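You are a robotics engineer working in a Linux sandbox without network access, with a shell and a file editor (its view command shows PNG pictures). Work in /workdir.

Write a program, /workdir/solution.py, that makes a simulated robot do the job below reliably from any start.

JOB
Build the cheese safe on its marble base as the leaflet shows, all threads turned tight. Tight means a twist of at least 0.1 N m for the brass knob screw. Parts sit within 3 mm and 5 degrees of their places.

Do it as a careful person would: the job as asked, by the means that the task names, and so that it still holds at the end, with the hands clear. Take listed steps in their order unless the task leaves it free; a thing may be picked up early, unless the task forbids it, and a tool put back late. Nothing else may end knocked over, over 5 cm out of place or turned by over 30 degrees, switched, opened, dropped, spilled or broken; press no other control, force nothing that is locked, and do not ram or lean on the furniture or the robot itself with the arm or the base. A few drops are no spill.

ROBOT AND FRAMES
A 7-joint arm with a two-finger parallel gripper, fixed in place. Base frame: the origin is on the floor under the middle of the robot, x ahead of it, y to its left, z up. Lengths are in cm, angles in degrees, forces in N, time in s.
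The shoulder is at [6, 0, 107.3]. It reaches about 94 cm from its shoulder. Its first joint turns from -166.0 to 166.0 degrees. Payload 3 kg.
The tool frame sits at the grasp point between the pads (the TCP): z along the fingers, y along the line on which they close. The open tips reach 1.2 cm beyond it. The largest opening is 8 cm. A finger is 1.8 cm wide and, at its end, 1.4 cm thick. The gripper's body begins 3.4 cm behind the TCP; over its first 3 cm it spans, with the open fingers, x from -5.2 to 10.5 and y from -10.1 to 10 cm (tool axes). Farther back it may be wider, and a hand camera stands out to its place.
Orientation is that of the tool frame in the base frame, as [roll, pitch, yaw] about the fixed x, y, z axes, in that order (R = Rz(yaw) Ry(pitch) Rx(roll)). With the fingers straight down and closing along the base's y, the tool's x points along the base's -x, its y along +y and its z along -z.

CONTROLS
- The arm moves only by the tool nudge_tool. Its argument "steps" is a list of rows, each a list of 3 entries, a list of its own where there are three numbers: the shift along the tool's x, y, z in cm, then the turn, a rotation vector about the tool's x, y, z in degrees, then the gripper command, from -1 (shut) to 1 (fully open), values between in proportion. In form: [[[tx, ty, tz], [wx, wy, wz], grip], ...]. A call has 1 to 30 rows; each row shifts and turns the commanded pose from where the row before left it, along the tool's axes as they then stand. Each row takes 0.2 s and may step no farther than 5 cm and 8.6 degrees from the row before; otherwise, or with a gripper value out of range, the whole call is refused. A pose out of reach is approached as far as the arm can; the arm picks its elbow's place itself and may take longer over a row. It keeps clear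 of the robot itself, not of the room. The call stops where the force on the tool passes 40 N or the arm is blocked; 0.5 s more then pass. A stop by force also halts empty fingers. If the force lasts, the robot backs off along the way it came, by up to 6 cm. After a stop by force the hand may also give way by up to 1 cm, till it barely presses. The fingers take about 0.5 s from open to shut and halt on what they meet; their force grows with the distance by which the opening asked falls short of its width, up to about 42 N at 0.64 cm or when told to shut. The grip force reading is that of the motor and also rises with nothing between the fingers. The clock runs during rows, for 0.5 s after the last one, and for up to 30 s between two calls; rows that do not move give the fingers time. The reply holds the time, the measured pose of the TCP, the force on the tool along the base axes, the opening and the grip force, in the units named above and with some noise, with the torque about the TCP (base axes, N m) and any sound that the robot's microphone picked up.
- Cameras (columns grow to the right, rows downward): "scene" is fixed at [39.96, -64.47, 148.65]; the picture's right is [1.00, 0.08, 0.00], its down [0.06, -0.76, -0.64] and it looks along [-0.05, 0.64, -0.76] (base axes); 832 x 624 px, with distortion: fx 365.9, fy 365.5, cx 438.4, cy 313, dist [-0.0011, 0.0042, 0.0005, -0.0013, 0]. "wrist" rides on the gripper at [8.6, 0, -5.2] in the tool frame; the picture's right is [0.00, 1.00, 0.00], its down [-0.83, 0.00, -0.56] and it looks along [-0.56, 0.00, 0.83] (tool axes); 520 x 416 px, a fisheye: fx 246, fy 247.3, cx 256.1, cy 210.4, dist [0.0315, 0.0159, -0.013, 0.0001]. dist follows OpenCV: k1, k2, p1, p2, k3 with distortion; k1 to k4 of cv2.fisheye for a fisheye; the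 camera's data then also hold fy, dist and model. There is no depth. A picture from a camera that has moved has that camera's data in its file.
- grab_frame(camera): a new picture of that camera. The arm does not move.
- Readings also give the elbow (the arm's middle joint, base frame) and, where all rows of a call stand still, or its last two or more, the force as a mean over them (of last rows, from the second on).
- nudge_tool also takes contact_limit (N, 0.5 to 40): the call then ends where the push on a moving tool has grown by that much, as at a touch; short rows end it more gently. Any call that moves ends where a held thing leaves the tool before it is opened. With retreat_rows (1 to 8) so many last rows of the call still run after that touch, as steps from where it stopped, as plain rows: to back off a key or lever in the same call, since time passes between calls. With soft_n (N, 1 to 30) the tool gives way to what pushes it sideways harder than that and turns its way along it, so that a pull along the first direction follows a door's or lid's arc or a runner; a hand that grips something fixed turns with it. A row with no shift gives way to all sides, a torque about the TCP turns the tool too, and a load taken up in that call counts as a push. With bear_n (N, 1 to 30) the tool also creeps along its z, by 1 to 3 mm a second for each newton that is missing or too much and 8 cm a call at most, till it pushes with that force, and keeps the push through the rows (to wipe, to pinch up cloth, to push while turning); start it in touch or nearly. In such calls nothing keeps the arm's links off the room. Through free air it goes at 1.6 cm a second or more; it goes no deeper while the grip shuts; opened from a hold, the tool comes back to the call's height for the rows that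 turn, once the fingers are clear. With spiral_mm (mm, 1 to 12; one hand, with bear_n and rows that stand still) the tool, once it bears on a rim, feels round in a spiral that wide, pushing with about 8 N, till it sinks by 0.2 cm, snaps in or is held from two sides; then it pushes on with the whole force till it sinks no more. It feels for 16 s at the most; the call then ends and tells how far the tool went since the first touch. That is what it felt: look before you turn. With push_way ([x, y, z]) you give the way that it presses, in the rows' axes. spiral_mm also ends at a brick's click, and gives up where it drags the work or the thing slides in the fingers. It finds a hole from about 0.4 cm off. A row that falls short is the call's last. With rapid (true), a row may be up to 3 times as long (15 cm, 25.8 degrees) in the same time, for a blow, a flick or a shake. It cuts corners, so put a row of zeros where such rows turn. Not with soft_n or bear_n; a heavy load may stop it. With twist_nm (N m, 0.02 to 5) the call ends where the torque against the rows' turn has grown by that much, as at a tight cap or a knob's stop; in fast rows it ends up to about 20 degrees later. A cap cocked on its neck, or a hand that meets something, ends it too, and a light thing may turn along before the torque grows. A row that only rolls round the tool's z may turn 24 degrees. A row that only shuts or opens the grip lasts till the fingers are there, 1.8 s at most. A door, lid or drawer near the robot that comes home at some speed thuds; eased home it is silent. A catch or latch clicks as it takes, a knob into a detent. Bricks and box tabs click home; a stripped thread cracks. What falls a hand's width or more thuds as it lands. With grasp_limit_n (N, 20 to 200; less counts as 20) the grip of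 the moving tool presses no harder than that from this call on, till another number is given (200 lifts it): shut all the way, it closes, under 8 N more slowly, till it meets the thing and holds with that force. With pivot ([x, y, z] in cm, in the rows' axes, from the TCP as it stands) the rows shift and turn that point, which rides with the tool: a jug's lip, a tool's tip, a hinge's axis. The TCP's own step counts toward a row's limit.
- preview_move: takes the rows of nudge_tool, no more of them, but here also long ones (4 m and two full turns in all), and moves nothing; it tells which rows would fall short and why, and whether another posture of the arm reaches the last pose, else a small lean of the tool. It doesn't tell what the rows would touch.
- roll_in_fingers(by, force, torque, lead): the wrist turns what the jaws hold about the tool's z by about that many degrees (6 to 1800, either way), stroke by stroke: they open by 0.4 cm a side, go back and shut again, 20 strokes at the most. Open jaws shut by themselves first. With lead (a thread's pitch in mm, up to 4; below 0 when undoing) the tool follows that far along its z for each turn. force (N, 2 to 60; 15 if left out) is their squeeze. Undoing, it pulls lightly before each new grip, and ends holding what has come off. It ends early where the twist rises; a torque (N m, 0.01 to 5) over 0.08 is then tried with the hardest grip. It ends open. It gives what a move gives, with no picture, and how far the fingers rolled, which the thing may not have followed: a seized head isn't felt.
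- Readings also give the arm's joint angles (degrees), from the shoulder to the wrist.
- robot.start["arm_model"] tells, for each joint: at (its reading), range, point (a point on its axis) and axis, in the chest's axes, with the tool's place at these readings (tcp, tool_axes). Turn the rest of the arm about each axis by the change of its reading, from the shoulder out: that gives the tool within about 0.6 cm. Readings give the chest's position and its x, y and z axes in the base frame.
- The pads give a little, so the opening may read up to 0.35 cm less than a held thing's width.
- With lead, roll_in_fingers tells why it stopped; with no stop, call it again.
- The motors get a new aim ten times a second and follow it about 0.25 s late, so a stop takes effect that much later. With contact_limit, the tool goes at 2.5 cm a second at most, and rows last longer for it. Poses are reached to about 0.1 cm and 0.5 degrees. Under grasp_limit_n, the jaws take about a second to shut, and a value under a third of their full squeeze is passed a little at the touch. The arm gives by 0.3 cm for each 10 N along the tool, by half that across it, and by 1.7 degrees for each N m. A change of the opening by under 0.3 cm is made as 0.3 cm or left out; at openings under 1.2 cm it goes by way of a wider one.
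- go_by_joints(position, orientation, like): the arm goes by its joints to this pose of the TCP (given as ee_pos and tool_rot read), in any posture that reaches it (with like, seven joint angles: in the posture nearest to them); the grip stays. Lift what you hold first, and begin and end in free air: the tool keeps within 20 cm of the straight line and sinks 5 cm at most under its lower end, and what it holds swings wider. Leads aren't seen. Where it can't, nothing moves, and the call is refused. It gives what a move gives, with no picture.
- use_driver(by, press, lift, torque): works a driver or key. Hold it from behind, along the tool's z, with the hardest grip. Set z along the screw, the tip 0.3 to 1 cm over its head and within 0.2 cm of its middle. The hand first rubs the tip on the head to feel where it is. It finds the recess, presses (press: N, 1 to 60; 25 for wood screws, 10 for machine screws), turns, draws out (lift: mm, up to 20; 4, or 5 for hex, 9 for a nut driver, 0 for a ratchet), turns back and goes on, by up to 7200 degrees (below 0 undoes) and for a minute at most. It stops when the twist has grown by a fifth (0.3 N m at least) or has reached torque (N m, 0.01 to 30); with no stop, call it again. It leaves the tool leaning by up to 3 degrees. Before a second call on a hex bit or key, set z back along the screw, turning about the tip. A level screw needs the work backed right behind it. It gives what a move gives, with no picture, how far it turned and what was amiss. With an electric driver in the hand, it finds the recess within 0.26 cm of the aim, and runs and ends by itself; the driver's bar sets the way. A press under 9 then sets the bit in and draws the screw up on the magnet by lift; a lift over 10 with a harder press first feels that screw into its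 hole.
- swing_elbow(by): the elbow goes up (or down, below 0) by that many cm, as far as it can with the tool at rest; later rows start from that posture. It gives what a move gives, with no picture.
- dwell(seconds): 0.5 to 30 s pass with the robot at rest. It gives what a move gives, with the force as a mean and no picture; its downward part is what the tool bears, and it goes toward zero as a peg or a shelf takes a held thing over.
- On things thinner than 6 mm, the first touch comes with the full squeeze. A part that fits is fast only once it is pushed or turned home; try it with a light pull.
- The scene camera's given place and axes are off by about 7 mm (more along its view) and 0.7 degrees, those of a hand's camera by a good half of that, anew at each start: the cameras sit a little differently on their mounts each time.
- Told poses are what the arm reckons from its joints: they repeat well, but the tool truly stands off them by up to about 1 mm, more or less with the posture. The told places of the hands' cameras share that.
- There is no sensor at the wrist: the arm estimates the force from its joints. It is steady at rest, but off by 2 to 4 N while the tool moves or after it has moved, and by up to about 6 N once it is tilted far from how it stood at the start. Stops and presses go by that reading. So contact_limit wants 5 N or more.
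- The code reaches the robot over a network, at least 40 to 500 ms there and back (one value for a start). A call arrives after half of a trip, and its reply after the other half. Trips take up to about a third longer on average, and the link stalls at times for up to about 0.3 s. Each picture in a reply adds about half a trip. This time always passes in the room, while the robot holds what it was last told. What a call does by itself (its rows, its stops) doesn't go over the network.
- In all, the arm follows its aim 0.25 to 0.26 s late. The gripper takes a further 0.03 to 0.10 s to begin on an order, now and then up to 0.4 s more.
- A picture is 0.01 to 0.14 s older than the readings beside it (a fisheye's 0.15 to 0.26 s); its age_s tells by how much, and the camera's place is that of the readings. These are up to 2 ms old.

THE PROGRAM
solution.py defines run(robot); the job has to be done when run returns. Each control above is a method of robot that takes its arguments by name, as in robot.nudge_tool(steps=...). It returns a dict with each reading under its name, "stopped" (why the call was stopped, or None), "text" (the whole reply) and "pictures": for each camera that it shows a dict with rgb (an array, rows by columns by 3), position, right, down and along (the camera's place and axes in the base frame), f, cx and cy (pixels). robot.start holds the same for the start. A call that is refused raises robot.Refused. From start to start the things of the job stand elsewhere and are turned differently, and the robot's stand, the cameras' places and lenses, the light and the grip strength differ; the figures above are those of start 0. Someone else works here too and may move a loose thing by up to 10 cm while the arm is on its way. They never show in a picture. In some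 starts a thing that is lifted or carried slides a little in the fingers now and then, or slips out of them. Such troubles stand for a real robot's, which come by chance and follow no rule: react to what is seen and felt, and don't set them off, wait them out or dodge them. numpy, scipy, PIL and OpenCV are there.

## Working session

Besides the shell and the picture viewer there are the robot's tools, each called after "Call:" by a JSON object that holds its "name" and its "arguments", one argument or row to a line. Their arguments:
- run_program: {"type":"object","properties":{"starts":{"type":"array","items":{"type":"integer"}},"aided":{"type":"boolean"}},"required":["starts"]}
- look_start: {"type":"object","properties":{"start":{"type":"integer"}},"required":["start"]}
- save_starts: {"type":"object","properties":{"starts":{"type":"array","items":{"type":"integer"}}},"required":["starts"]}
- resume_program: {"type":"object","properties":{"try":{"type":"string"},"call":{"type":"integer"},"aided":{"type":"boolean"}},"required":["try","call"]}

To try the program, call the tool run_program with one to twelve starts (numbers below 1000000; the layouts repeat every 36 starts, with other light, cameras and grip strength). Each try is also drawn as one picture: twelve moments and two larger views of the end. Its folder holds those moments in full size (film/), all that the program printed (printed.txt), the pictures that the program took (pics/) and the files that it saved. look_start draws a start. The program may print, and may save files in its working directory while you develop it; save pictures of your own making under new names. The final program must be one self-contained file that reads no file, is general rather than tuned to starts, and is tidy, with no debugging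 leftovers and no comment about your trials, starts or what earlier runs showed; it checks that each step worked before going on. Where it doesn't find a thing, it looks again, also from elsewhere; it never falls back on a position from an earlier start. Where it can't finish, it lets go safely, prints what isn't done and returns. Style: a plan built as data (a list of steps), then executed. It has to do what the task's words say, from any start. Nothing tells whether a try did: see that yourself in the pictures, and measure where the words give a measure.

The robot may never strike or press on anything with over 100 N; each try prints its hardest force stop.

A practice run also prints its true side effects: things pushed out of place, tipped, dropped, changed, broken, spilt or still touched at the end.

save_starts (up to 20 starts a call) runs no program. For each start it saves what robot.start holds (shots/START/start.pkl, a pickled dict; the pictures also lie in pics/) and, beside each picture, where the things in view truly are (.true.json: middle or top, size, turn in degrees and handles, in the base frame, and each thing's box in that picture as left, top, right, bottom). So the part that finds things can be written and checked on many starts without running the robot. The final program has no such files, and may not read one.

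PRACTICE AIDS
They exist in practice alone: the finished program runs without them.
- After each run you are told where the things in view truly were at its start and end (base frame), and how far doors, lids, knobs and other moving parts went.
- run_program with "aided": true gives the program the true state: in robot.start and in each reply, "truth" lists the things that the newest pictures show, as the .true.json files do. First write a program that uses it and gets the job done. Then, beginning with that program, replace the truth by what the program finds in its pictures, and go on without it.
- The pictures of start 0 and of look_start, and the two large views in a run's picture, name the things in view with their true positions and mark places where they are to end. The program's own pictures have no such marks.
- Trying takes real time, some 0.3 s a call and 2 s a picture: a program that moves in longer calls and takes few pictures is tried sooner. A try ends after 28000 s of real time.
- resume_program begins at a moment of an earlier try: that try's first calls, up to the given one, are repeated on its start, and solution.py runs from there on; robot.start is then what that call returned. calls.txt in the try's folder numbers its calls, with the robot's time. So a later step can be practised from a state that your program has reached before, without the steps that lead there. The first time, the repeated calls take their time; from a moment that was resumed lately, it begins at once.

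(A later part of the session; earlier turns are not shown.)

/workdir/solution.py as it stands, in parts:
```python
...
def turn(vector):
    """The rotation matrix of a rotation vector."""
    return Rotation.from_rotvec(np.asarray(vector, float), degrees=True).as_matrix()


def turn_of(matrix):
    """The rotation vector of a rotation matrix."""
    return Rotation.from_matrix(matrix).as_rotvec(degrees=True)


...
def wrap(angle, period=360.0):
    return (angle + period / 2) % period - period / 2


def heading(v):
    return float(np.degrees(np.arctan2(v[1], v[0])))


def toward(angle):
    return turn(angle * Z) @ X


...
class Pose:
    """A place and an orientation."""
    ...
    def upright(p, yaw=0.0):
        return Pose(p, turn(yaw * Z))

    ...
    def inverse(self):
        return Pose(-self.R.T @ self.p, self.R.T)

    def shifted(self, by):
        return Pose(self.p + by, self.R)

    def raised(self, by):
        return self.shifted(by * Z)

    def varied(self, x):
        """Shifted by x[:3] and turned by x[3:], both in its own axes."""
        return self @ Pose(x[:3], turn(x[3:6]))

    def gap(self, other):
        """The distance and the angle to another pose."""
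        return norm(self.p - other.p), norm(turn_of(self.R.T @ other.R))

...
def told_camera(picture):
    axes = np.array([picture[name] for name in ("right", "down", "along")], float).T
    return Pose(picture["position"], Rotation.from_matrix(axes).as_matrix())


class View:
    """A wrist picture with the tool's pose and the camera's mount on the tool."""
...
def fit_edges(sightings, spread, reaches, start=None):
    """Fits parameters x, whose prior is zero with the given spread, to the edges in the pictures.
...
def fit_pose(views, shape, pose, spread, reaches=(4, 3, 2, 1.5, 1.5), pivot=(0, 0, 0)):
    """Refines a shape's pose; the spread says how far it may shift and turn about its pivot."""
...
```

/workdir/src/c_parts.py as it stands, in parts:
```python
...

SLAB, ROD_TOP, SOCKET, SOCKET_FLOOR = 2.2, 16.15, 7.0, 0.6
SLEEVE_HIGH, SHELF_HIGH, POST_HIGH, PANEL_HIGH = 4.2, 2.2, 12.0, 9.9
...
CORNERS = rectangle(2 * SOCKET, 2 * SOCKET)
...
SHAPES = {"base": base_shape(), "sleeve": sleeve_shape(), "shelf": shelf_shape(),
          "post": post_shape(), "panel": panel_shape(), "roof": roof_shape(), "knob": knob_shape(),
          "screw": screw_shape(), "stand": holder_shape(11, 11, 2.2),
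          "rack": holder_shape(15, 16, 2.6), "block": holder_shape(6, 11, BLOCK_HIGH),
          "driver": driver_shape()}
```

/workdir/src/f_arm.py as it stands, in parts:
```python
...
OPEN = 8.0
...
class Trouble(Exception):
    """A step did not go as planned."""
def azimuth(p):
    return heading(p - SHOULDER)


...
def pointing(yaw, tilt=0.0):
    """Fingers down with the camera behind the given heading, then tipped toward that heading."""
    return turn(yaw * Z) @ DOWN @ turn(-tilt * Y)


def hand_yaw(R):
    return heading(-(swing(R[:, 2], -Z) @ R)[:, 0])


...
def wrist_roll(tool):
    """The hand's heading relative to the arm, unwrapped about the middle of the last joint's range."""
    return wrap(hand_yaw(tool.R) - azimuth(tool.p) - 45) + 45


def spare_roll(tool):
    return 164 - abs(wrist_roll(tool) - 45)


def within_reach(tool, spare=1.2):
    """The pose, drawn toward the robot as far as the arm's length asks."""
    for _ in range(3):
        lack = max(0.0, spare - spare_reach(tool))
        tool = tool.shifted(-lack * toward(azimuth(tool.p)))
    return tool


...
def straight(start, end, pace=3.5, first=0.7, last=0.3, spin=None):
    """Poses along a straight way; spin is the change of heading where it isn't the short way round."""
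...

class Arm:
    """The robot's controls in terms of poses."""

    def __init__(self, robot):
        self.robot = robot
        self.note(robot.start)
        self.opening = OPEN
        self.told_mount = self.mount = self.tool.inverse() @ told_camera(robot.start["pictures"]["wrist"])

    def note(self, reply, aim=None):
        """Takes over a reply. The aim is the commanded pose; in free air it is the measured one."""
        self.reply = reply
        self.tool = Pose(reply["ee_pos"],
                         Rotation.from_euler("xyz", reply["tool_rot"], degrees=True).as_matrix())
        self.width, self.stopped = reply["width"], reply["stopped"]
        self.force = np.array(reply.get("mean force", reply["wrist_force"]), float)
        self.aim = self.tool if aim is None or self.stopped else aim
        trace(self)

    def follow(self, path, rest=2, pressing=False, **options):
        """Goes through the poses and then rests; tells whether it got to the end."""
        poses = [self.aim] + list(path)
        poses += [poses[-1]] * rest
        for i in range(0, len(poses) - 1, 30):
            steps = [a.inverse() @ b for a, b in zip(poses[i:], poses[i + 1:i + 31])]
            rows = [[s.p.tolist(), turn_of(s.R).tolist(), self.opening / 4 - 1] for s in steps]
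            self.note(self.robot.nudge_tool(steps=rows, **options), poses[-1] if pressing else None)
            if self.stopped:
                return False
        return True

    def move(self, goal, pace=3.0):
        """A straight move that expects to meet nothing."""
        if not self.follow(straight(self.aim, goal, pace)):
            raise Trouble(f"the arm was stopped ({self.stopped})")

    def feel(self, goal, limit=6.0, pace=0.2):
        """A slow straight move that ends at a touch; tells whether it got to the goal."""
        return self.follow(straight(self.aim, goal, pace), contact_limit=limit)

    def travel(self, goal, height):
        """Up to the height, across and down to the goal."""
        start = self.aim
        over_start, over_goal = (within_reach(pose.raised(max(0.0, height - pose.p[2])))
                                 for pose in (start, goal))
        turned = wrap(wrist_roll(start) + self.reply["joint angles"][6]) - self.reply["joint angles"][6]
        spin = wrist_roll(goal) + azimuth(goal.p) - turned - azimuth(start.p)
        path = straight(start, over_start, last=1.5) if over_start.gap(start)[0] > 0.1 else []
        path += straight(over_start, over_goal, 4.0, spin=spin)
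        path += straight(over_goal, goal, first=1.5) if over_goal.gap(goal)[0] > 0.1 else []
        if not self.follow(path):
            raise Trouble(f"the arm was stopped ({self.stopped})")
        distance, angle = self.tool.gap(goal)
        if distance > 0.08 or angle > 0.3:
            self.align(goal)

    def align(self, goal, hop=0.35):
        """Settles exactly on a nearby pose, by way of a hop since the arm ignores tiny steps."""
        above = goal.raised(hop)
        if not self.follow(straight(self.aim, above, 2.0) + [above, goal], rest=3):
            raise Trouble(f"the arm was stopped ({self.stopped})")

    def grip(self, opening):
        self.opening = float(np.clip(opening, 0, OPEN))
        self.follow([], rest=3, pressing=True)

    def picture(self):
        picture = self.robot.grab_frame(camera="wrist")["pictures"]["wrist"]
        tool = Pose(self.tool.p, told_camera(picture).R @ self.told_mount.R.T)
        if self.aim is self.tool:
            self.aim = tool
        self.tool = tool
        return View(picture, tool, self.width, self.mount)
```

```bash
cd /workdir && cat dev/build.py dev/lib.py dev/truth.py dev/x1.py dev/tile.py; cat shots/0/pics/*wrist*.true.json | head -c 5000
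```

```text
import glob,sys
s=''.join(open(f).read() for f in sorted(glob.glob('/workdir/src/*.py')))
if len(sys.argv)>1: s+=open(sys.argv[1]).read()
open('/workdir/solution.py','w').write(s)
import glob,pickle,sys
for _f in sorted(glob.glob('/workdir/src/*.py')): exec(compile(open(_f).read(),_f,'exec'))
def tool_of(o): return Pose(o['ee_pos'],Rotation.from_euler('xyz',o['tool_rot'],degrees=True).as_matrix())
def save(name,ims,cols=None):
    cols=cols or len(ims); H=max(i.shape[0] for i in ims);W=max(i.shape[1] for i in ims)
    ims=[cv2.copyMakeBorder(np.clip(i,0,255).astype(np.uint8),0,H-i.shape[0],0,W-i.shape[1],0) for i in ims]
    while len(ims)%cols: ims.append(ims[0]*0)
    cv2.imwrite('/workdir/view/'+name+'.png',np.vstack([np.hstack(ims[i:i+cols]) for i in range(0,len(ims),cols)])[:,:,::-1])
def overlay(v,items,size=500,pad=15,box=None):
    S=[v.sight(s,p) for s,p in items]; uv=np.vstack([s[1] for s in S]+[np.zeros((0,2))])
    if box is None:
        if len(uv)==0: box=(0,0,520)
        else:
            lo,hi=uv.min(0)-pad,uv.max(0)+pad; w=(hi-lo).max(); c=(lo+hi)/2; box=(c[0]-w/2,c[1]-w/2,w)
    k=size/box[2]; M=np.array([[k,0,-box[0]*k],[0,k,-box[1]*k]])
    im=np.clip(cv2.warpAffine(v.image,M,(size,size),flags=cv2.INTER_CUBIC),0,255).astype(np.uint8).copy()
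    for _,u,n,c in S:
        if len(u)==0: continue
        d,st=v.match(u,n,c,1.5)
        for p,dd,s in zip(u,d,st):
            q=(M@np.r_[p,1]*16).astype(int); cv2.circle(im,tuple(int(a) for a in q),22,(0,255,255) if abs(dd)<.8 and s>2.5 else (255,0,0),-1,cv2.LINE_AA,4)
    return im
def rect(v,pose,half,res,step=None):
    g=np.arange(-half,half+1e-9,res); P=pose(g[None,:,None]*X-g[:,None,None]*Y)
    im=np.clip(v.sample(v.project(P),v.image),0,255).astype(np.uint8).copy(); n=len(g)
    if step:
        for a in np.arange(-np.floor(half/step)*step,half,step):
            i=int(round((a+half)/res)); ov=im.copy(); cv2.line(ov,(i,0),(i,n),(255,0,0),1); cv2.line(ov,(0,i),(n,i),(255,0,0),1); w=.25 if abs(a)>1e-6 else .6; im=cv2.addWeighted(im,1-w,ov,w,0)
    return im
np.set_printoptions(suppress=True,precision=3,linewidth=150)
def S(p,s=1,sy=None): return Pose(p,np.diag([s,s if sy is None else sy,1]))
def views_of(run):
    out=[]; p=pickle.load(open('/workdir/shots/0/start.pkl','rb'))['pictures']['wrist']
    for tag,im,tp,tR,w,mp,mR in pickle.load(open(glob.glob(f'/workdir/runs/{run}*/views.pkl')[0],'rb')):
        v=View(dict(p,rgb=im),Pose(tp,tR),w,Pose(mp,mR)); v.tag=tag; out.append(v)
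    return out
def label(im,t):
    im=np.clip(im,0,255).astype(np.uint8).copy(); cv2.putText(im,str(t),(4,14),0,.5,(255,0,0),1,cv2.LINE_AA); return im
import json,pickle,numpy as np
def things(s):
    T={}
    for c in ('scene','wrist'):
        for t in json.load(open(f'/workdir/shots/{s}/pics/000_{c}.true.json'))['things']:
            T[(t['name'],tuple(t['centre']))]=t
    return list(T.values())
import pickle,os
np.set_printoptions(suppress=True,precision=2,linewidth=170)
def trace(a):
    o=a.reply; print('  .',o['clock'],o['ee_pos'],o['tool_rot'],a.force,o['width'],o['grasp_force'],o['stopped'] or '',*[l for l in o['text'].split('\n') if l.split(':')[0] not in ('clock','ee_pos','tool_rot','wrist_force','torque','width','grasp_force','joint angles','elbow','chest position','chest axes','mean force') and not l.startswith('joints allow')])
NAMES={'marble base':'base','beech spacer sleeve':'sleeve','round cheese shelf':'shelf','grooved post':'post','gauze panel':'panel','green safe roof':'roof','white china knob':'knob','brass knob screw':'screw','post holder':'stand','panel holder':'rack','screwdriver holder':'block','cross screwdriver':'driver'}
VIEWS=[]
def run(robot):
    arm=Arm(robot); state={}
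    def truth(kind):
        T=robot.grab_frame(camera='wrist')['truth']
        return [Pose.upright([*t['centre'][:2],t['foot_top_z'][0]],t['yaw']) for t in T if NAMES.get(t['name'])==kind]
    def look(tag):
        v=arm.picture(); VIEWS.append((tag,v.image.astype(np.uint8),v.tool.p,v.tool.R,arm.width,arm.mount.p,arm.mount.R)); pickle.dump(VIEWS,open('views.pkl','wb')); print('view',len(VIEWS)-1,tag); return v
    arm.travel(Pose([55,0,106],pointing(0)),104)
    base=truth('base')[0]
    views=[]
    for yaw,tilt,back,z in ((-80,0,0,98),(0,-25,-6,98),(90,0,0,98),(170,0,0,98),(0,20,12,100)):
        arm.travel(Pose(base.p*(1,1,0)+z*Z-back*toward(yaw),pointing(yaw,tilt)),98); views.append(look('cal'))
    base=truth('base')[0]
    f=fit_edges([(v,SHAPES['base'],lambda x,v=v:(base.varied([*x[6:9],0,0,x[9]]),v.tool@arm.told_mount.varied(x))) for v in views],[.5]*3+[.7]*3+[1,1,.3,2],(8,8,6,4,3,2,1.5,1.5))
    print('cal',f.x,f.quality); arm.mount=arm.told_mount.varied(f.x); base=base.varied([*f.x[6:9],0,0,f.x[9]]); dz=base.p[2]-74
    pickle.dump((arm.mount.p,arm.mount.R,base.p,base.R),open('cal.pkl','wb'))
    def seen(kind,pose,yaw,high):
        arm.travel(Pose(pose.p+(high+4.5)*Z,pointing(yaw)),98)
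        v=look(kind); f=fit_pose([v],SHAPES[kind],pose,(1,1,.05,0,0,3 if kind in('post','panel','roof') else 0)); print(kind,f.pose.p,f.pose.yaw,f.quality); return f.pose
    for kind,high,dia in (('sleeve',4.2,2.4),('shelf',2.2,2.8)):
        yaw=0 if kind=='sleeve' else 90
        pose=seen(kind,truth(kind)[0].raised(dz),yaw,high)
        arm.grip(dia+1.6); g=Pose(pose.p+(high-.1)*Z,pointing(yaw)); arm.move(g); arm.grip(0)
        hold=arm.tool.inverse()@pose
        arm.move(g.raised(3)); v=look('held')
        f=fit_pose([v],SHAPES[kind],v.tool@hold,(.3,.3,.05,.5,.5,0)); print('hold',hold.p,(v.tool.inverse()@f.pose).p,f.quality)
        hold=v.tool.inverse()@f.pose
        tgt=Pose.upright(base.p+ROD_TOP*Z,pose.yaw)@hold.inverse()
        arm.travel(tgt.raised(1),102); v=look('over')
        arm.align(tgt.raised(.5))
        arm.feel(Pose(tgt.p*(1,1,0)+(base.p[2]+ROD_TOP-3.0)*Z,tgt.R))
        look('down'); arm.grip(dia+1); arm.move(arm.tool.raised(8)); look('done')
    arm.travel(Pose([55,10,106],pointing(0)),104)
    posts=[p.raised(dz) for p in truth('post')]
    for k,(cx,cy) in enumerate(CORNERS):
        place=base@Pose.upright([cx,cy,SLAB],heading([-cx,-cy])-45)
        best=None
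        for j in range(4):
            hold=Pose([0,0,POST_HIGH-1.5],pointing(90*j)).inverse()
            c=min(spare_roll(posts[k]@hold.inverse()),spare_roll(place@hold.inverse()))
            if best is None or c>best[0]: best=(c,hold)
        hold=best[1]
        pose=seen('post',posts[k],hand_yaw((posts[k]@hold.inverse()).R),11)
        arm.grip(3.6); g=pose@hold.inverse(); arm.move(g); arm.grip(0); hold=arm.tool.inverse()@pose
        arm.move(arm.tool.raised(3),1.0)
        arm.travel((place@hold.inverse()).raised(.6),104); v=look('post over')
        f=fit_pose([v],SHAPES['post'],v.tool@hold,(.2,.2,.03,1,1,1),pivot=(0,0,10.5)); print('post',f.x,f.quality)
        v.blockers=[(SHAPES['post'],f.pose)]
        b=fit_pose([v],SHAPES['base'],base,(.3,.3,.05,0,0,.5)); print('base',b.x,b.quality)
        place=b.pose@Pose.upright([cx,cy,SLAB],heading([-cx,-cy])-45); hold=v.tool.inverse()@f.pose
        goal=place@hold.inverse(); arm.align(goal.raised(.3)); print('goal',goal.p)
        arm.feel(goal.raised(-2.2),8); look('post in'); arm.grip(3.6); arm.move(arm.tool.raised(6)); look('post done')
import sys,cv2,numpy as np
# tile.py out scale cols files...
out,sc,cols=sys.argv[1],float(sys.argv[2]),int(sys.argv[3])
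ims=[]
for f in sys.argv[4:]:
    im=cv2.imread(f); im=cv2.resize(im,None,fx=sc,fy=sc,interpolation=cv2.INTER_CUBIC if sc>1 else cv2.INTER_AREA)
    cv2.putText(im,f.split('/')[-1][:-4],(5,15),0,0.5,(0,0,255),1); ims.append(im)
H=max(i.shape[0] for i in ims);W=max(i.shape[1] for i in ims)
ims=[cv2.copyMakeBorder(i,0,H-i.shape[0],0,W-i.shape[1],0) for i in ims]
while len(ims)%cols: ims.append(ims[0]*0)
cv2.imwrite(out,np.vstack([np.hstack(ims[i:i+cols]) for i in range(0,len(ims),cols)]))
{"time_s": 0.0, "things": [{"name": "marble base", "centre": [62.0, -5.5, 82.1], "size": [18.4, 18.4, 16.2], "yaw": -95.0, "tilt": 0, "foot_top_z": [74.0, 90.1], "box": [46, 204, 150, 324]}, {"name": "beech spacer sleeve", "centre": [49.3, -22.2, 76.1], "size": [2.4, 2.4, 4.2], "yaw": 12.0, "tilt": 0, "foot_top_z": [74.0, 78.2], "box": [6, 189, 26, 210]}, {"name": "round cheese shelf", "centre": [57.6, 13.0, 75.1], "size": [10.8, 10.8, 2.2], "yaw": -101.0, "tilt": 0, "foot_top_z": [74.0, 76.2], "box": [145, 203, 205, 254]}, {"name": "grooved post", "centre": [50.9, 30.3, 80.8], "size": [2.2, 2.2, 12.0], "yaw": -84.0, "tilt": 0, "foot_top_z": [74.8, 86.8], "box": [266, 195, 290, 260]}, {"name": "grooved post", "centre": [51.6, 24.3, 80.8], "size": [2.2, 2.2, 12.0], "yaw": -84.0, "tilt": 0, "foot_top_z": [74.8, 86.8], "box": [217, 199, 244, 264]}, {"name": "grooved post", "centre": [57.5, 25.0, 80.8], "size": [2.2, 2.2, 12.0], "yaw": -84.0, "tilt": 0, "foot_top_z": [74.8, 86.8], "box": [227, 230, 249, 294]}, {"name": "grooved post", "centre": [56.8, 30.9, 80.8], "size": [2.2, 2.2, 12.0], "yaw": -84.0, "tilt": 0, "foot_top_z": [74.8, 86.8], "box": [272, 255, 291, 291]}, {"name": "gauze panel", "centre": [62.0, -25.8, 79.7], "size": [12.9, 0.6, 9.9], "yaw": -90.0, "tilt": 0, "foot_top_z": [74.8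, 84.7], "box": [-5, 241, 51, 281]}, {"name": "gauze panel", "centre": [66.0, -25.7, 79.7], "size": [12.9, 0.6, 9.9], "yaw": -90.0, "tilt": 0, "foot_top_z": [74.8, 84.7], "box": [3, 252, 60, 293]}, {"name": "gauze panel", "centre": [70.0, -25.7, 79.7], "size": [12.9, 0.6, 9.9], "yaw": -90.0, "tilt": 0, "foot_top_z": [74.8, 84.7], "box": [11, 263, 67, 304]}, {"name": "gauze panel", "centre": [74.0, -25.7, 79.7], "size": [12.9, 0.6, 9.9], "yaw": -90.0, "tilt": 0, "foot_top_z": [74.8, 84.7], "box": [19, 273, 74, 315]}, {"name": "green safe roof", "centre": [75.4, 20.2, 75.4], "size": [18.0, 18.0, 2.8], "yaw": 2.0, "tilt": 0, "foot_top_z": [74.0, 76.8], "box": [172, 262, 265, 319]}, {"name": "white china knob", "centre": [82.7, -12.4, 75.0], "size": [3.4, 3.4, 2.0], "yaw": 5.0, "tilt": 0, "foot_top_z": [74.0, 76.0], "box": [100, 296, 112, 310]}, {"name": "brass knob screw", "centre": [63.7, -38.8, 78.0], "size": [1.1, 1.1, 1.7], "yaw": -125.0, "tilt": 0, "foot_top_z": [77.2, 78.9]}, {"name": "post holder", "centre": [54.2, 27.6, 75.1], "size": [11.0, 11.0, 2.2], "yaw": -84.0, "tilt": 0, "foot_top_z": [74.0, 76.2], "box": [215, 180, 292, 248]}]}
```

View /workdir/start0/pics/000_scene.png

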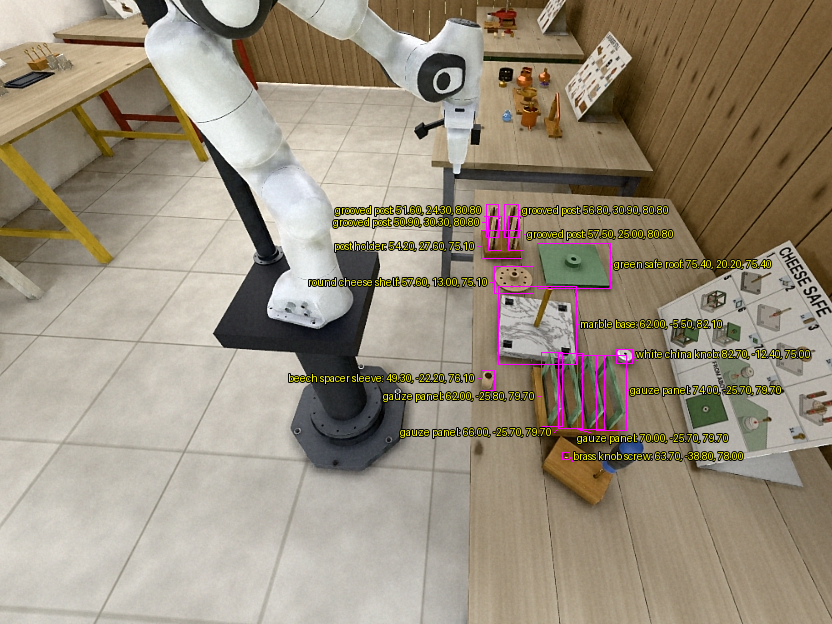

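```bash
cd /workdir && ls view runs runs/008_start0 runs/007_start0 pics | head -150; cat runs/008_start0/calls.txt | tail -40
```

```text
pics:

runs:
002_start1
004_start0
005_start0
006_start0
007_start0
008_start0
009_start0

runs/007_start0:
calls.txt
film
film.png
log.pkl
pics
printed.txt
solution.py

runs/008_start0:
cal.pkl
calls.txt
film
film.png
pics
printed.txt
solution.py
views.pkl

view:
a.png
b.png
c.png
m0.png
m1.png
m2.png
87 193.1 s nudge_tool
88 196.3 s nudge_tool
89 196.5 s grab_frame
90 198.0 s nudge_tool
91 200.4 s nudge_tool
92 200.6 s grab_frame
93 207.3 s nudge_tool
94 208.4 s nudge_tool
95 210.4 s nudge_tool
96 210.5 s grab_frame
97 211.9 s nudge_tool
98 214.1 s nudge_tool
99 215.6 s nudge_tool
100 217.6 s nudge_tool
101 224.3 s nudge_tool
102 225.1 s nudge_tool
103 227.1 s nudge_tool
104 227.3 s grab_frame
105 229.2 s nudge_tool
106 230.6 s nudge_tool
107 230.8 s grab_frame
108 232.1 s nudge_tool
109 234.6 s nudge_tool
110 234.7 s grab_frame
111 241.0 s nudge_tool
112 241.2 s grab_frame
113 242.5 s nudge_tool
114 244.8 s nudge_tool
115 246.3 s nudge_tool
116 248.3 s nudge_tool
117 254.9 s nudge_tool
118 256.6 s nudge_tool
119 258.6 s nudge_tool
120 258.8 s grab_frame
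121 260.7 s nudge_tool
122 263.8 s nudge_tool
123 263.9 s grab_frame
124 265.5 s nudge_tool
125 268.0 s nudge_tool
126 268.1 s grab_frame
```

```bash
cd /workdir && cat dev/x2.py; cat runs/009_start0/printed.txt | cut -c1-150 | head -90
```

```text
np.set_printoptions(suppress=True,precision=3,linewidth=170)
def trace(a): pass
def run(robot):
    arm=Arm(robot)
    arm.travel(Pose([50,10,102],pointing(35)),102)
    arm.follow([],rest=4); arm.picture(); T0=arm.tool
    def rows(tag,*r,**k):
        arm.note(robot.nudge_tool(steps=[[list(map(float,t)),list(map(float,w)),1] for t,w in r]+[[[0,0,0],[0,0,0],1]]*3,**k)); arm.picture()
        d=T0.inverse()@arm.tool; print(tag,d.p,turn_of(d.R))
    O=(0,0,0)
    for i in range(5): rows('x+.04',((.04,0,0),O))
    rows('x-.2',((-.2,0,0),O))
    for i in range(3): rows('wx+.2',(O,(.2,0,0)))
    rows('wx-.6',(O,(-.6,0,0)))
    for i in range(3): rows('hop',((0,0,-.4),O),((0,0,.4),O))
    for i in range(4): rows('man y 1deg 1.5cm',((0,0,-1.5),O),(O,O),(O,(1,0,0)),(O,O),((0,0,1.5),O),(O,O),(O,(-1,0,0)))
    for i in range(4): rows('man -y 1deg 1.5cm',((0,0,-1.5),O),(O,(-1,0,0)),((0,0,1.5),O),(O,(1,0,0)))
    for i in range(4): rows('soft x+.03',((.03,0,0),O),soft_n=20)
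    for i in range(3): rows('pivot',(O,(0,.2,0)),pivot=[0,0,10])
x+.04 [0. 0. 0.] [-0.     0.     0.002]
x+.04 [0.059 0.054 0.   ] [ 0.01  -0.023 -0.023]
x+.04 [ 0.149 -0.054  0.   ] [-0.009 -0.038 -0.021]
x+.04 [ 0.149 -0.054  0.01 ] [-0.011 -0.034 -0.02 ]
x+.04 [ 0.219  0.02  -0.049] [-0.018 -0.014 -0.018]
x-.2 [-0.01 -0.02 -0.02] [ 0.001 -0.024 -0.018]
wx+.2 [-0.01 -0.02 -0.02] [-0.    -0.019 -0.015]
wx+.2 [-0.016 -0.012 -0.02 ] [0.435 0.25  0.009]
wx+.2 [-0.008 -0.006 -0.03 ] [ 0.681 -0.203 -0.014]
wx-.6 [-0.01 -0.02 -0.03] [-0.009 -0.033 -0.026]
hop [-0.011 -0.02  -0.   ] [-0.01  -0.022 -0.022]
hop [ 0.006 -0.008 -0.   ] [-0.01  -0.029 -0.019]
hop [ 0.014 -0.002 -0.04 ] [-0.011 -0.027 -0.02 ]
man y 1deg 1.5cm [-0.029 -0.045 -0.02 ] [-0.005 -0.041  0.012]
man y 1deg 1.5cm [-0.015 -0.048 -0.01 ] [ 0.006 -0.08   0.037]
man y 1deg 1.5cm [ 0.014 -0.088 -0.04 ] [-0.004 -0.065  0.074]
man y 1deg 1.5cm [-0.015 -0.134 -0.03 ] [-0.004 -0.054  0.112]
man -y 1deg 1.5cm [-0.028 -0.081 -0.   ] [-0.016 -0.115  0.114]
man -y 1deg 1.5cm [ 0.01  -0.066 -0.04 ] [ 0.038 -0.149  0.034]
man -y 1deg 1.5cm [-0.006  0.008  0.01 ] [-0.006 -0.022  0.026]
man -y 1deg 1.5cm [0.005 0.028 0.03 ] [ 0.143 -0.173  0.044]
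soft x+.03 [0.005 0.028 0.03 ] [ 0.145 -0.172  0.045]
soft x+.03 [0.005 0.028 0.03 ] [ 0.146 -0.171  0.044]
soft x+.03 [ 0.157 -0.048  0.03 ] [ 0.142 -0.164  0.043]
soft x+.03 [ 0.157 -0.048  0.03 ] [ 0.139 -0.17   0.043]
pivot [ 0.058 -0.082  0.03 ] [-0.122  0.267  0.047]
pivot [ 0.058 -0.082  0.01 ] [-0.12   0.261  0.046]
pivot [ 0.052 -0.073 -0.   ] [-0.12   0.263  0.046]
```

```bash
cd /workdir && python3 - <<'EOF'
import re
s=open('src/f_arm.py').read()
i=s.index('class Arm:')
s=s[:i]+'''class Arm:
    """The robot's controls in terms of poses."""

    def __init__(self, robot):
        self.robot = robot
        self.note(robot.start)
        self.opening = OPEN
        self.told_mount = self.mount = self.tool.inverse() @ told_camera(robot.start["pictures"]["wrist"])

    def note(self, reply, aim=None, pressing=False):
        """Takes over a reply. The aim is the commanded pose, which the arm follows in small jumps."""
        self.reply = reply
        self.tool = Pose(reply["ee_pos"],
                         Rotation.from_euler("xyz", reply["tool_rot"], degrees=True).as_matrix())
        self.width, self.stopped = reply["width"], reply["stopped"]
        self.force = np.array(reply.get("mean force", reply["wrist_force"]), float)
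        if aim is None or self.stopped:
            self.aim = self.tool
        elif pressing:
            self.aim = aim
        else:
            self.aim = Pose(self.tool.p + np.clip(aim.p - self.tool.p, -0.08, 0.08),
                            turn(np.clip(turn_of(aim.R @ self.tool.R.T), -0.33, 0.33)) @ self.tool.R)
        trace(self)

    def follow(self, path, rest=3, pressing=False, **options):
        """Goes through the poses and then rests; tells whether it got to the end."""
        poses = [self.aim] + list(path)
        poses += [poses[-1]] * rest
        for i in range(0, len(poses) - 1, 30):
            steps = [a.inverse() @ b for a, b in zip(poses[i:], poses[i + 1:i + 31])]
            rows = [[s.p.tolist(), turn_of(s.R).tolist(), self.opening / 4 - 1] for s in steps]
            self.note(self.robot.nudge_tool(steps=rows, **options), poses[-1], pressing)
            if self.stopped:
                return False
        return True

    def go(self, path):
        """A move that expects to meet nothing."""
        if not self.follow(path):
            raise Trouble(f"the arm was stopped ({self.stopped})")

    def move(self, goal, pace=3.0):
        self.go(straight(self.aim, goal, pace))

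    def feel(self, goal, limit=6.0, pace=0.2):
        """A slow straight move that ends at a touch; tells whether it got to the goal."""
        return self.follow(straight(self.aim, goal, pace), pressing=True, contact_limit=limit)

    def search(self, width, force=9.0):
        """Feels round for the opening under the held part."""
        rows = [[[0, 0, 0], [0, 0, 0], self.opening / 4 - 1]] * 3
        self.note(self.robot.nudge_tool(steps=rows, bear_n=force, spiral_mm=10 * width,
                                        push_way=(self.aim.R.T @ -Z).tolist()))

    def travel(self, goal, height):
        """Up to the height, across and down to the goal."""
        start = self.aim
        over_start, over_goal = (within_reach(pose.raised(max(0.0, height - pose.p[2])))
                                 for pose in (start, goal))
        turned = wrap(wrist_roll(start) + self.reply["joint angles"][6]) - self.reply["joint angles"][6]
        spin = wrist_roll(goal) + azimuth(goal.p) - turned - azimuth(start.p)
        path = straight(start, over_start, last=1.5) if over_start.gap(start)[0] > 0.1 else []
        path += straight(over_start, over_goal, 4.0, spin=spin)
        path += straight(over_goal, goal, first=1.5) if over_goal.gap(goal)[0] > 0.1 else []
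        self.go(path)
        distance, angle = self.aim.gap(goal)
        if distance > 0.03 or angle > 0.1:
            self.move(goal)

    def grip(self, opening):
        self.opening = float(np.clip(opening, 0, OPEN))
        self.follow([], pressing=True)

    def picture(self):
        picture = self.robot.grab_frame(camera="wrist")["pictures"]["wrist"]
        self.tool = Pose(self.tool.p, told_camera(picture).R @ self.told_mount.R.T)
        return View(picture, self.tool, self.width, self.mount)
'''
open('src/f_arm.py','w').write(s)
s=open('src/c_parts.py').read().replace('2.2, 16.15, 7.0, 0.6','2.2, 16.15, 7.0, 0.8')
open('src/c_parts.py','w').write(s)
EOF
cat > dev/xlib.py <<'EOF'
import pickle,os
np.set_printoptions(suppress=True,precision=2,linewidth=170)
SKIP=('clock','ee_pos','tool_rot','wrist_force','torque','width','grasp_force','joint angles','elbow','chest position','chest axes','mean force')
LOG=open('trace.txt','w')
def trace(a):
    o=a.reply; print('  .',o['clock'],o['ee_pos'],o['tool_rot'],a.force,o['torque'],o['width'],o['grasp_force'],o['stopped'] or '',*[l for l in o['text'].split('\n') if l.split(':')[0] not in SKIP and not l.startswith('joints allow')],file=LOG,flush=True)
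def say(*a): print(*a,file=LOG,flush=True)
NAMES={'marble base':'base','beech spacer sleeve':'sleeve','round cheese shelf':'shelf','grooved post':'post','gauze panel':'panel','green safe roof':'roof','white china knob':'knob','brass knob screw':'screw','post holder':'stand','panel holder':'rack','screwdriver holder':'block','cross screwdriver':'driver'}
VIEWS=[]
class Lab:
    def __init__(s,robot,cal=None):
        s.robot=robot
        if 'wrist' not in robot.start.get('pictures',{}): robot.start['pictures']=robot.grab_frame(camera='wrist')['pictures']
        if 'ee_pos' not in robot.start: raise SystemExit('resume at a move')
        s.arm=Arm(robot)
        if s.arm.width<7.9: s.arm.opening=0 if robot.start['grasp_force']>10 else s.arm.width
        if cal:
            s.arm.told_mount=Pose(*cal[0]); s.arm.mount=Pose(*cal[1]); s.base=Pose(*cal[2])
    def raw(s): return s.robot.grab_frame(camera='wrist')['truth']
    def truth(s,kind):
        return [Pose.upright([*t['centre'][:2],t['foot_top_z'][0]],t['yaw']) for t in s.raw() if NAMES.get(t['name'])==kind]
    def tell(s,*kinds):
        for t in s.raw():
            if NAMES.get(t['name']) in kinds: say('   T',{k:v for k,v in t.items() if k not in('box','size')})
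    def look(s,tag):
        arm=s.arm; v=arm.picture(); VIEWS.append((tag,v.image.astype(np.uint8),v.tool.p,v.tool.R,arm.width,arm.mount.p,arm.mount.R)); pickle.dump(VIEWS,open('views.pkl','wb')); say('view',len(VIEWS)-1,tag); return v
    def seen(s,kind,pose,yaw,high):
        s.arm.travel(Pose(pose.p+(high+4.5)*Z,pointing(yaw)),98)
        v=s.look(kind); f=fit_pose([v],SHAPES[kind],pose,(1,1,.05,0,0,3 if kind in('post','panel','roof') else 0)); say(kind,f.pose.p,f.pose.yaw,f.quality); return f.pose
    def cal(s):
        arm=s.arm; arm.travel(Pose([55,0,106],pointing(0)),104)
        base=s.truth('base')[0]; views=[]
        for yaw,tilt,back,z in ((-80,0,0,98),(0,-25,-6,98),(90,0,0,98),(170,0,0,98),(0,20,12,100)):
            arm.travel(Pose(base.p*(1,1,0)+z*Z-back*toward(yaw),pointing(yaw,tilt)),98); views.append(s.look('cal'))
        base=s.truth('base')[0]
        f=fit_edges([(v,SHAPES['base'],lambda x,v=v:(base.varied([*x[6:9],0,0,x[9]]),v.tool@arm.told_mount.varied(x))) for v in views],[.5]*3+[.7]*3+[1,1,.3,2],(8,8,6,4,3,2,1.5,1.5))
        say('cal',f.x,f.quality); arm.mount=arm.told_mount.varied(f.x); s.base=base.varied([*f.x[6:9],0,0,f.x[9]])
        open('cal.txt','w').write(repr([(p.p.tolist(),p.R.tolist()) for p in (arm.told_mount,arm.mount,s.base)]))
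EOF
cat > dev/x3.py <<'EOF'
def run(robot):
    L=Lab(robot); arm=L.arm; L.cal(); base=L.base; dz=base.p[2]-74
    for kind,high,dia in (('sleeve',4.2,2.4),('shelf',2.2,2.8)):
        yaw=0 if kind=='sleeve' else 90
        pose=L.seen(kind,L.truth(kind)[0].raised(dz),yaw,high)
        arm.grip(dia+1.6); g=Pose(pose.p+(high-.1)*Z,pointing(yaw)); arm.move(g); arm.grip(0)
        hold=arm.tool.inverse()@pose
        arm.move(g.raised(3)); v=L.look('held')
        f=fit_pose([v],SHAPES[kind],v.tool@hold,(.3,.3,.05,.5,.5,0)); say('hold',hold.p,(v.tool.inverse()@f.pose).p,f.quality)
        hold=v.tool.inverse()@f.pose
        tgt=Pose.upright(base.p+ROD_TOP*Z,pose.yaw)@hold.inverse()
        arm.travel(tgt.raised(.5),102); v=L.look('over')
        if not arm.feel(Pose(tgt.p*(1,1,0)+(base.p[2]+ROD_TOP-3.0)*Z,tgt.R)):
            arm.search(.3); arm.feel(Pose(arm.aim.p*(1,1,0)+(base.p[2]+ROD_TOP-3.0)*Z,tgt.R))
        arm.grip(dia+1); arm.move(arm.tool.raised(8))
    arm.travel(Pose([55,10,106],pointing(0)),104)
    posts=[p.raised(dz) for p in L.truth('post')]
    for k,(cx,cy) in enumerate(CORNERS):
        place=base@Pose.upright([cx,cy,SLAB],heading([-cx,-cy])-45)
        best=None
        for j in range(4):
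            hold=Pose([0,0,POST_HIGH-1.5],pointing(90*j)).inverse()
            c=min(spare_roll(posts[k]@hold.inverse()),spare_roll(place@hold.inverse()))
            if best is None or c>best[0]: best=(c,hold)
        hold=best[1]
        pose=L.seen('post',posts[k],hand_yaw((posts[k]@hold.inverse()).R),11)
        arm.grip(3.6); g=pose@hold.inverse(); arm.move(g); arm.grip(0); hold=arm.tool.inverse()@pose
        arm.move(arm.tool.raised(3),1.0)
        arm.travel((place@hold.inverse()).raised(.4),104); v=L.look('post over')
        f=fit_pose([v],SHAPES['post'],v.tool@hold,(.2,.2,.03,1,1,1),pivot=(0,0,10.5)); say('post',f.x,f.quality)
        v.blockers=[(SHAPES['post'],f.pose)]
        b=fit_pose([v],SHAPES['base'],base,(.3,.3,.05,0,0,.5)); say('base',b.x,b.quality)
        place=b.pose@Pose.upright([cx,cy,SLAB],heading([-cx,-cy])-45); hold=v.tool.inverse()@f.pose
        off=v.tool.R@np.array([(0,0,0),(.2,0,0),(0,.2,0),(.15,-.15,0)][k])
        goal=arm.aim.shifted((place.p-f.pose.p)*(1,1,0)+off); arm.move(goal); say('miss',(arm.tool@hold).p-place.p)
        arm.feel(goal.raised(-2.2),8); say('at',(arm.tool@hold).p-place.p)
        if (arm.tool@hold).p[2]-place.p[2]>-.7:
            arm.search(.3); say('after search',(arm.tool@hold).p-place.p)
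        v=L.look('post in'); f=fit_pose([v],SHAPES['post'],v.tool@hold,(.2,.2,.1,2,2,1),pivot=(0,0,10.5)); say('post',f.x,f.quality)
        if (arm.tool@hold).p[2]-place.p[2]>-.7: return
        arm.grip(3.6); arm.move(arm.tool.raised(6)); L.look('post done')
    L.tell('post'); arm.move(arm.aim.raised(8))
EOF
cat > dev/build.py <<'EOF'
import glob,sys
s=''.join(open(f).read() for f in sorted(glob.glob('/workdir/src/*.py')))
for f in sys.argv[1:]: s+=open(f).read()
open('/workdir/solution.py','w').write(s)
EOF
python3 dev/build.py dev/xlib.py dev/x3.py
```

```text
(no output)
```

Call:
{"name": "run_program", "arguments": {
  "starts": [0],
  "aided": true
}}

```text
start 0: the program ran to its end; ended at 202 s after 79 calls; force stops 0; side effects: cs post1 is still touched; picture: runs/010_start0/film.png
truly, at the start (base frame, cm): marble base middle [62.0, -5.5, 82.1], turned -95.0 degrees; beech spacer sleeve middle [49.3, -22.2, 76.1], turned 12.0 degrees; round cheese shelf middle [57.6, 13.0, 75.1], turned -101.0 degrees; grooved post middle [50.9, 30.3, 80.8], turned -84.0 degrees; grooved post middle [51.6, 24.3, 80.8], turned -84.0 degrees; grooved post middle [57.5, 25.0, 80.8], turned -84.0 degrees; grooved post middle [56.8, 30.9, 80.8], turned -84.0 degrees; gauze panel middle [62.0, -25.8, 79.7], turned -90.0 degrees; gauze panel middle [66.0, -25.7, 79.7], turned -90.0 degrees; gauze panel middle [70.0, -25.7, 79.7], turned -90.0 degrees; gauze panel middle [74.0, -25.7, 79.7], turned -90.0 degrees; green safe roof middle [75.4, 20.2, 75.4], turned 2.0 degrees; white china knob middle [82.7, -12.4, 75.0], turned 5.0 degrees; brass knob screw middle [63.7, -38.8, 78.0], turned -125.0 degrees; post holder middle [54.2, 27.6, 75.1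], turned -84.0 degrees
truly, at the end (base frame, cm): marble base middle [62.0, -5.5, 82.1], turned -95.0 degrees; round cheese shelf middle [62.0, -5.5, 81.5], turned -102.0 degrees; grooved post middle [68.4, -13.1, 80.8], turned 85.0 degrees; grooved post middle [69.2, 1.1, 82.2], turned 174.0 degrees; grooved post middle [57.5, 25.0, 80.8], turned -84.0 degrees; grooved post middle [56.8, 30.9, 80.8], turned -84.0 degrees; gauze panel middle [62.0, -25.8, 79.7], turned -90.0 degrees; gauze panel middle [66.0, -25.7, 79.7], turned -90.0 degrees; gauze panel middle [70.0, -25.7, 79.7], turned -90.0 degrees; gauze panel middle [74.0, -25.7, 79.7], turned -90.0 degrees; green safe roof middle [75.4, 20.2, 75.4], turned 2.0 degrees; white china knob middle [82.7, -12.4, 75.0], turned 5.0 degrees; brass knob screw middle [63.7, -38.8, 78.0], turned -125.0 degrees; panel holder middle [68.0, -25.7, 75.3], turned -90.0 degrees; post holder middle [54.2, 27.6, 75.1], turned -84.0 degrees; leaflet middle [103.1, -17.8, 87.3], turned -97.0 degrees
```

```bash
cd /workdir && tail -32 runs/010_start0/trace.txt | cut -c1-330; grep -n "miss\|^at\|after\|hold\|^cal" runs/010_start0/trace.txt
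```

```text
base [-0.01  0.01 -0.    0.    0.    0.01] 0.7361111111111112
  . 145.8 [68.41, -13.06, 87.23] [179.9, 0.0, 175.2] [ 0.78  1.27 -0.94] [-0.33, 0.22, 0.22] 2.17 42.3 
miss [ 0.02 -0.02  0.44]
  . 149.5 [68.44, -13.07, 85.34] [179.9, -0.2, 175.2] [-1.66  1.65  5.51] [-0.12, 0.33, 0.25] 2.17 42.2 
at [ 0.01 -0.03 -1.45]
view 13 post in
post [-0.   -0.06 -0.02 -0.07 -0.04 -0.02] 0.8863636363636364
  . 151.6 [68.43, -13.06, 85.34] [179.9, 0.0, 175.2] [ 0.16  1.13 -0.56] [-0.13, 0.16, 0.27] 3.58 0.1 
  . 154.3 [68.49, -13.04, 91.41] [179.9, 0.0, 175.2] [ 0.44  1.24 -1.51] [-0.15, 0.0, 0.07] 3.58 0.0 
view 14 post done
  . 161.1 [51.6, 24.25, 90.4] [180.0, 0.0, -84.0] [0.9 1.3 1.3] [-0.19, 0.22, 0.18] 3.58 0.0 
  . 162.4 [51.62, 24.25, 90.43] [180.0, 0.0, -84.0] [0.73 1.35 1.24] [-0.19, 0.19, 0.19] 3.58 0.2 
  . 163.8 [51.63, 24.24, 90.33] [180.0, 0.0, -84.0] [0.8  1.14 1.  ] [-0.14, 0.28, 0.16] 3.58 0.1 
view 15 post
post [51.52 24.32 74.78] -83.5690364254247 0.7394366197183099
  . 165.3 [51.63, 24.24, 90.33] [180.0, 0.0, -84.0] [0.78 1.12 0.95] [-0.14, 0.27, 0.16] 3.58 0.1 
  . 167.8 [51.52, 24.25, 85.4] [-180.0, 0.0, -83.5] [-0.43  1.14  0.8 ] [-0.14, 0.13, 0.18] 3.58 0.1 
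  . 169.2 [51.53, 24.25, 85.38] [-179.9, 0.0, -83.5] [-0.35  1.03  2.9 ] [-0.22, 0.11, 0.24] 2.17 42.0 
  . 171.5 [51.54, 24.25, 88.42] [-180.0, 0.0, -83.5] [ 0.68  0.11 -2.04] [0.02, 0.15, -0.13] 2.17 42.1 
  . 178.1 [69.58, 0.88, 96.82] [-179.8, 0.1, 175.4] [-0.6  1.2 -0.3] [-0.04, 0.07, 0.02] 2.17 42.8 
  . 180.6 [69.56, 0.92, 87.26] [-179.8, 0.0, 175.4] [0.38 1.3  0.12] [-0.12, 0.14, 0.22] 2.17 41.9 
view 16 post over
post [-0.09 -0.02 -0.01  0.04 -0.37 -0.27] 0.849624060150376
base [-0.04  0.01 -0.02  0.    0.    0.08] 0.5869565217391305
  . 182.2 [69.29, 1.0, 87.23] [-179.8, 0.0, 175.4] [ 0.42  1.32 -0.23] [-0.16, 0.15, 0.15] 2.17 42.1 
miss [-0.21  0.    0.44]
  . 184.2 [69.33, 0.97, 86.78] [-179.9, -0.3, 175.4] [0.1 1.4 0.3] [-0.05, 0.11, 0.14] 2.17 41.7 stopped in row 6: the force on the tool changed by as much as was asked; the commanded pose now lies on the row's line, as far along as the tool got stopped in row 6: the force on the tool changed by as much as was asked; the command
at [-0.22 -0.   -0.01]
  . 201.5 [69.32, 1.19, 86.71] [-179.3, -0.2, 173.9] [0.32 0.45 7.1 ] [-0.46, 0.23, 0.05] 2.17 42.0  the tool went since the first touch: [-0.07, 0.2, -0.06]
after search [-0.22  0.1  -0.08]
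view 17 post in
post [-0.04 -0.01  0.01  0.14 -2.37  0.23] 0.9022556390977443
14:cal [ 0.18  0.07  0.44 -0.03  0.15  0.24 -0.05  0.01 -0.01  0.13] 0.9880868955851436
24:hold [-0.09  0.03  4.02] [-0.14 -0.    4.01] 0.9076923076923077
41:hold [0.04 0.08 2.01] [0.04 0.03 1.99] 0.9102564102564102
64:miss [ 0.02 -0.02  0.44]
66:at [ 0.01 -0.03 -1.45]
87:miss [-0.21  0.    0.44]
89:at [-0.22 -0.   -0.01]
91:after search [-0.22  0.1  -0.08]
```

```bash
cd /workdir && tail -9 runs/010_start0/calls.txt; cat runs/010_start0/cal.txt | head -c 300; echo
cat > dev/x4.py <<'EOF'
PATTERN=[(0,0),(0,0),(.1,0),(-.1,0),(0,.1),(0,-.1),(.1,.1),(-.1,-.1),(.1,-.1),(-.1,.1)]
def seat_post(L,hold,cx,cy):
    arm=L.arm; base=L.base
    for k,off in enumerate(PATTERN):
        v=L.look('post over')
        f=fit_pose([v],SHAPES['post'],v.tool@hold,(.2,.2,.03,1,1,1),pivot=(0,0,10.5)); say('post',f.x,f.quality)
        v.blockers=[(SHAPES['post'],f.pose)]
        b=fit_pose([v],SHAPES['base'],base,(.3,.3,.05,0,0,.5)); say('base',b.x,b.quality)
        place=b.pose@Pose.upright([cx,cy,SLAB],heading([-cx,-cy])-45); hold=v.tool.inverse()@f.pose
        goal=Pose(arm.tool.p+(place.p-f.pose.p)+(*off,.3),arm.aim.R); arm.move(goal); say('miss',(arm.tool@hold).p-place.p)
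        arm.feel(goal.raised(-2.0),8); say('at',(arm.tool@hold).p-place.p)
        if (arm.tool@hold).p[2]-place.p[2]<-1.2: return
        arm.move(arm.aim.raised(.4))
    raise Trouble('no')
def run(robot):
    L=Lab(robot,CAL); arm=L.arm; base=L.base; dz=base.p[2]-74
    for k,(cx,cy) in enumerate(CORNERS):
        if k==0: continue
        place=base@Pose.upright([cx,cy,SLAB],heading([-cx,-cy])-45)
        if k==1: hold=arm.tool.inverse()@place.raised(.45).shifted([.1,-.1,0])
        else:
            arm.travel(Pose([55,10,106],pointing(0)),104)
            post=[p.raised(dz) for p in L.truth('post') if p.p[1]>15][0]
            best=None
            for j in range(4):
                hold=Pose([0,0,POST_HIGH-1.5],pointing(90*j)).inverse()
                c=min(spare_roll(post@hold.inverse()),spare_roll(place@hold.inverse()))
                if best is None or c>best[0]: best=(c,hold)
            hold=best[1]
            pose=L.seen('post',post,hand_yaw((post@hold.inverse()).R),11)
            arm.grip(3.6); g=pose@hold.inverse(); arm.move(g); arm.grip(0); hold=arm.tool.inverse()@pose
            arm.move(arm.tool.raised(3),1.0)
            arm.travel((place@hold.inverse()).raised(.4),104)
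        seat_post(L,hold,cx,cy)
        arm.grip(3.6); arm.move(arm.tool.raised(6)); L.look('post done')
    L.tell('post'); arm.move(arm.aim.raised(8))
    for yaw in (-95,-5,85):
        arm.travel(Pose(base.p+26*Z,pointing(yaw)),99); L.look('posts')
    arm.travel(Pose([60,-20,104],pointing(0)),104)
    panel=L.truth('panel')[0].raised(dz)
    for yaw,tilt in ((0,0),(90,0),(-90,0)):
        arm.travel(Pose(panel.p+14.5*Z,pointing(yaw)),98); L.look('panel')
    arm.grip(2.4)
EOF
(echo -n "CAL="; cat runs/010_start0/cal.txt; echo) > dev/cal.py
python3 dev/build.py dev/xlib.py dev/cal.py dev/x4.py
```

```text
71 169.2 s nudge_tool
72 171.5 s nudge_tool
73 178.1 s nudge_tool
74 180.6 s nudge_tool
75 180.7 s grab_frame
76 182.2 s nudge_tool
77 184.2 s nudge_tool
78 201.5 s nudge_tool
79 201.6 s grab_frame
[([8.639999999999997, 0.08999999999999986, -5.25], [[-0.0010892601391417807, -0.8272809687754031, -0.56178733717874], [0.9999993326872024, -0.0011173491825517655, -0.0002935233444221982], [-0.00038488634523282695, -0.5617872820141394, 0.8272816338041518]]), ([8.330453010964868, 0.2687119150301681, -
```

Call:
{"name": "resume_program", "arguments": {
  "try": "runs/010_start0",
  "call": 74,
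  "aided": true
}}

```text
start 0: the program ran to its end; ended at 316 s after 60 calls; force stops 0; side effects: none; picture: runs/011_start0/film.png
truly, at the start (base frame, cm): marble base middle [62.0, -5.5, 82.1], turned -95.0 degrees; beech spacer sleeve middle [49.3, -22.2, 76.1], turned 12.0 degrees; round cheese shelf middle [57.6, 13.0, 75.1], turned -101.0 degrees; grooved post middle [50.9, 30.3, 80.8], turned -84.0 degrees; grooved post middle [51.6, 24.3, 80.8], turned -84.0 degrees; grooved post middle [57.5, 25.0, 80.8], turned -84.0 degrees; grooved post middle [56.8, 30.9, 80.8], turned -84.0 degrees; gauze panel middle [62.0, -25.8, 79.7], turned -90.0 degrees; gauze panel middle [66.0, -25.7, 79.7], turned -90.0 degrees; gauze panel middle [70.0, -25.7, 79.7], turned -90.0 degrees; gauze panel middle [74.0, -25.7, 79.7], turned -90.0 degrees; green safe roof middle [75.4, 20.2, 75.4], turned 2.0 degrees; white china knob middle [82.7, -12.4, 75.0], turned 5.0 degrees; brass knob screw middle [63.7, -38.8, 78.0], turned -125.0 degrees; post holder middle [54.2, 27.6, 75.1], turned -84.0 degrees
truly, at the end (base frame, cm): marble base middle [62.0, -5.5, 82.1], turned -95.0 degrees; round cheese shelf middle [62.0, -5.5, 81.5], turned -102.0 degrees; grooved post middle [68.4, -13.1, 80.8], turned 85.0 degrees; grooved post middle [55.7, 2.1, 80.8], turned -95.0 degrees; grooved post middle [54.4, -11.9, 80.8], turned -5.0 degrees; gauze panel middle [62.0, -25.8, 79.7], turned -90.0 degrees; gauze panel middle [66.0, -25.7, 79.7], turned -90.0 degrees; gauze panel middle [70.0, -25.7, 79.7], turned -90.0 degrees; gauze panel middle [74.0, -25.7, 79.7], turned -90.0 degrees; white china knob middle [82.7, -12.4, 75.0], turned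 5.0 degrees; brass knob screw middle [63.7, -38.8, 78.0], turned -125.0 degrees; panel holder middle [68.0, -25.7, 75.3], turned -90.0 degrees; cross screwdriver middle [68.5, -42.1, 84.8], turned 141.0 degrees; screwdriver holder middle [66.2, -40.6, 76.2], turned -125.0 degrees; leaflet middle [103.1, -17.8, 87.3], turned -97.0 degrees
```

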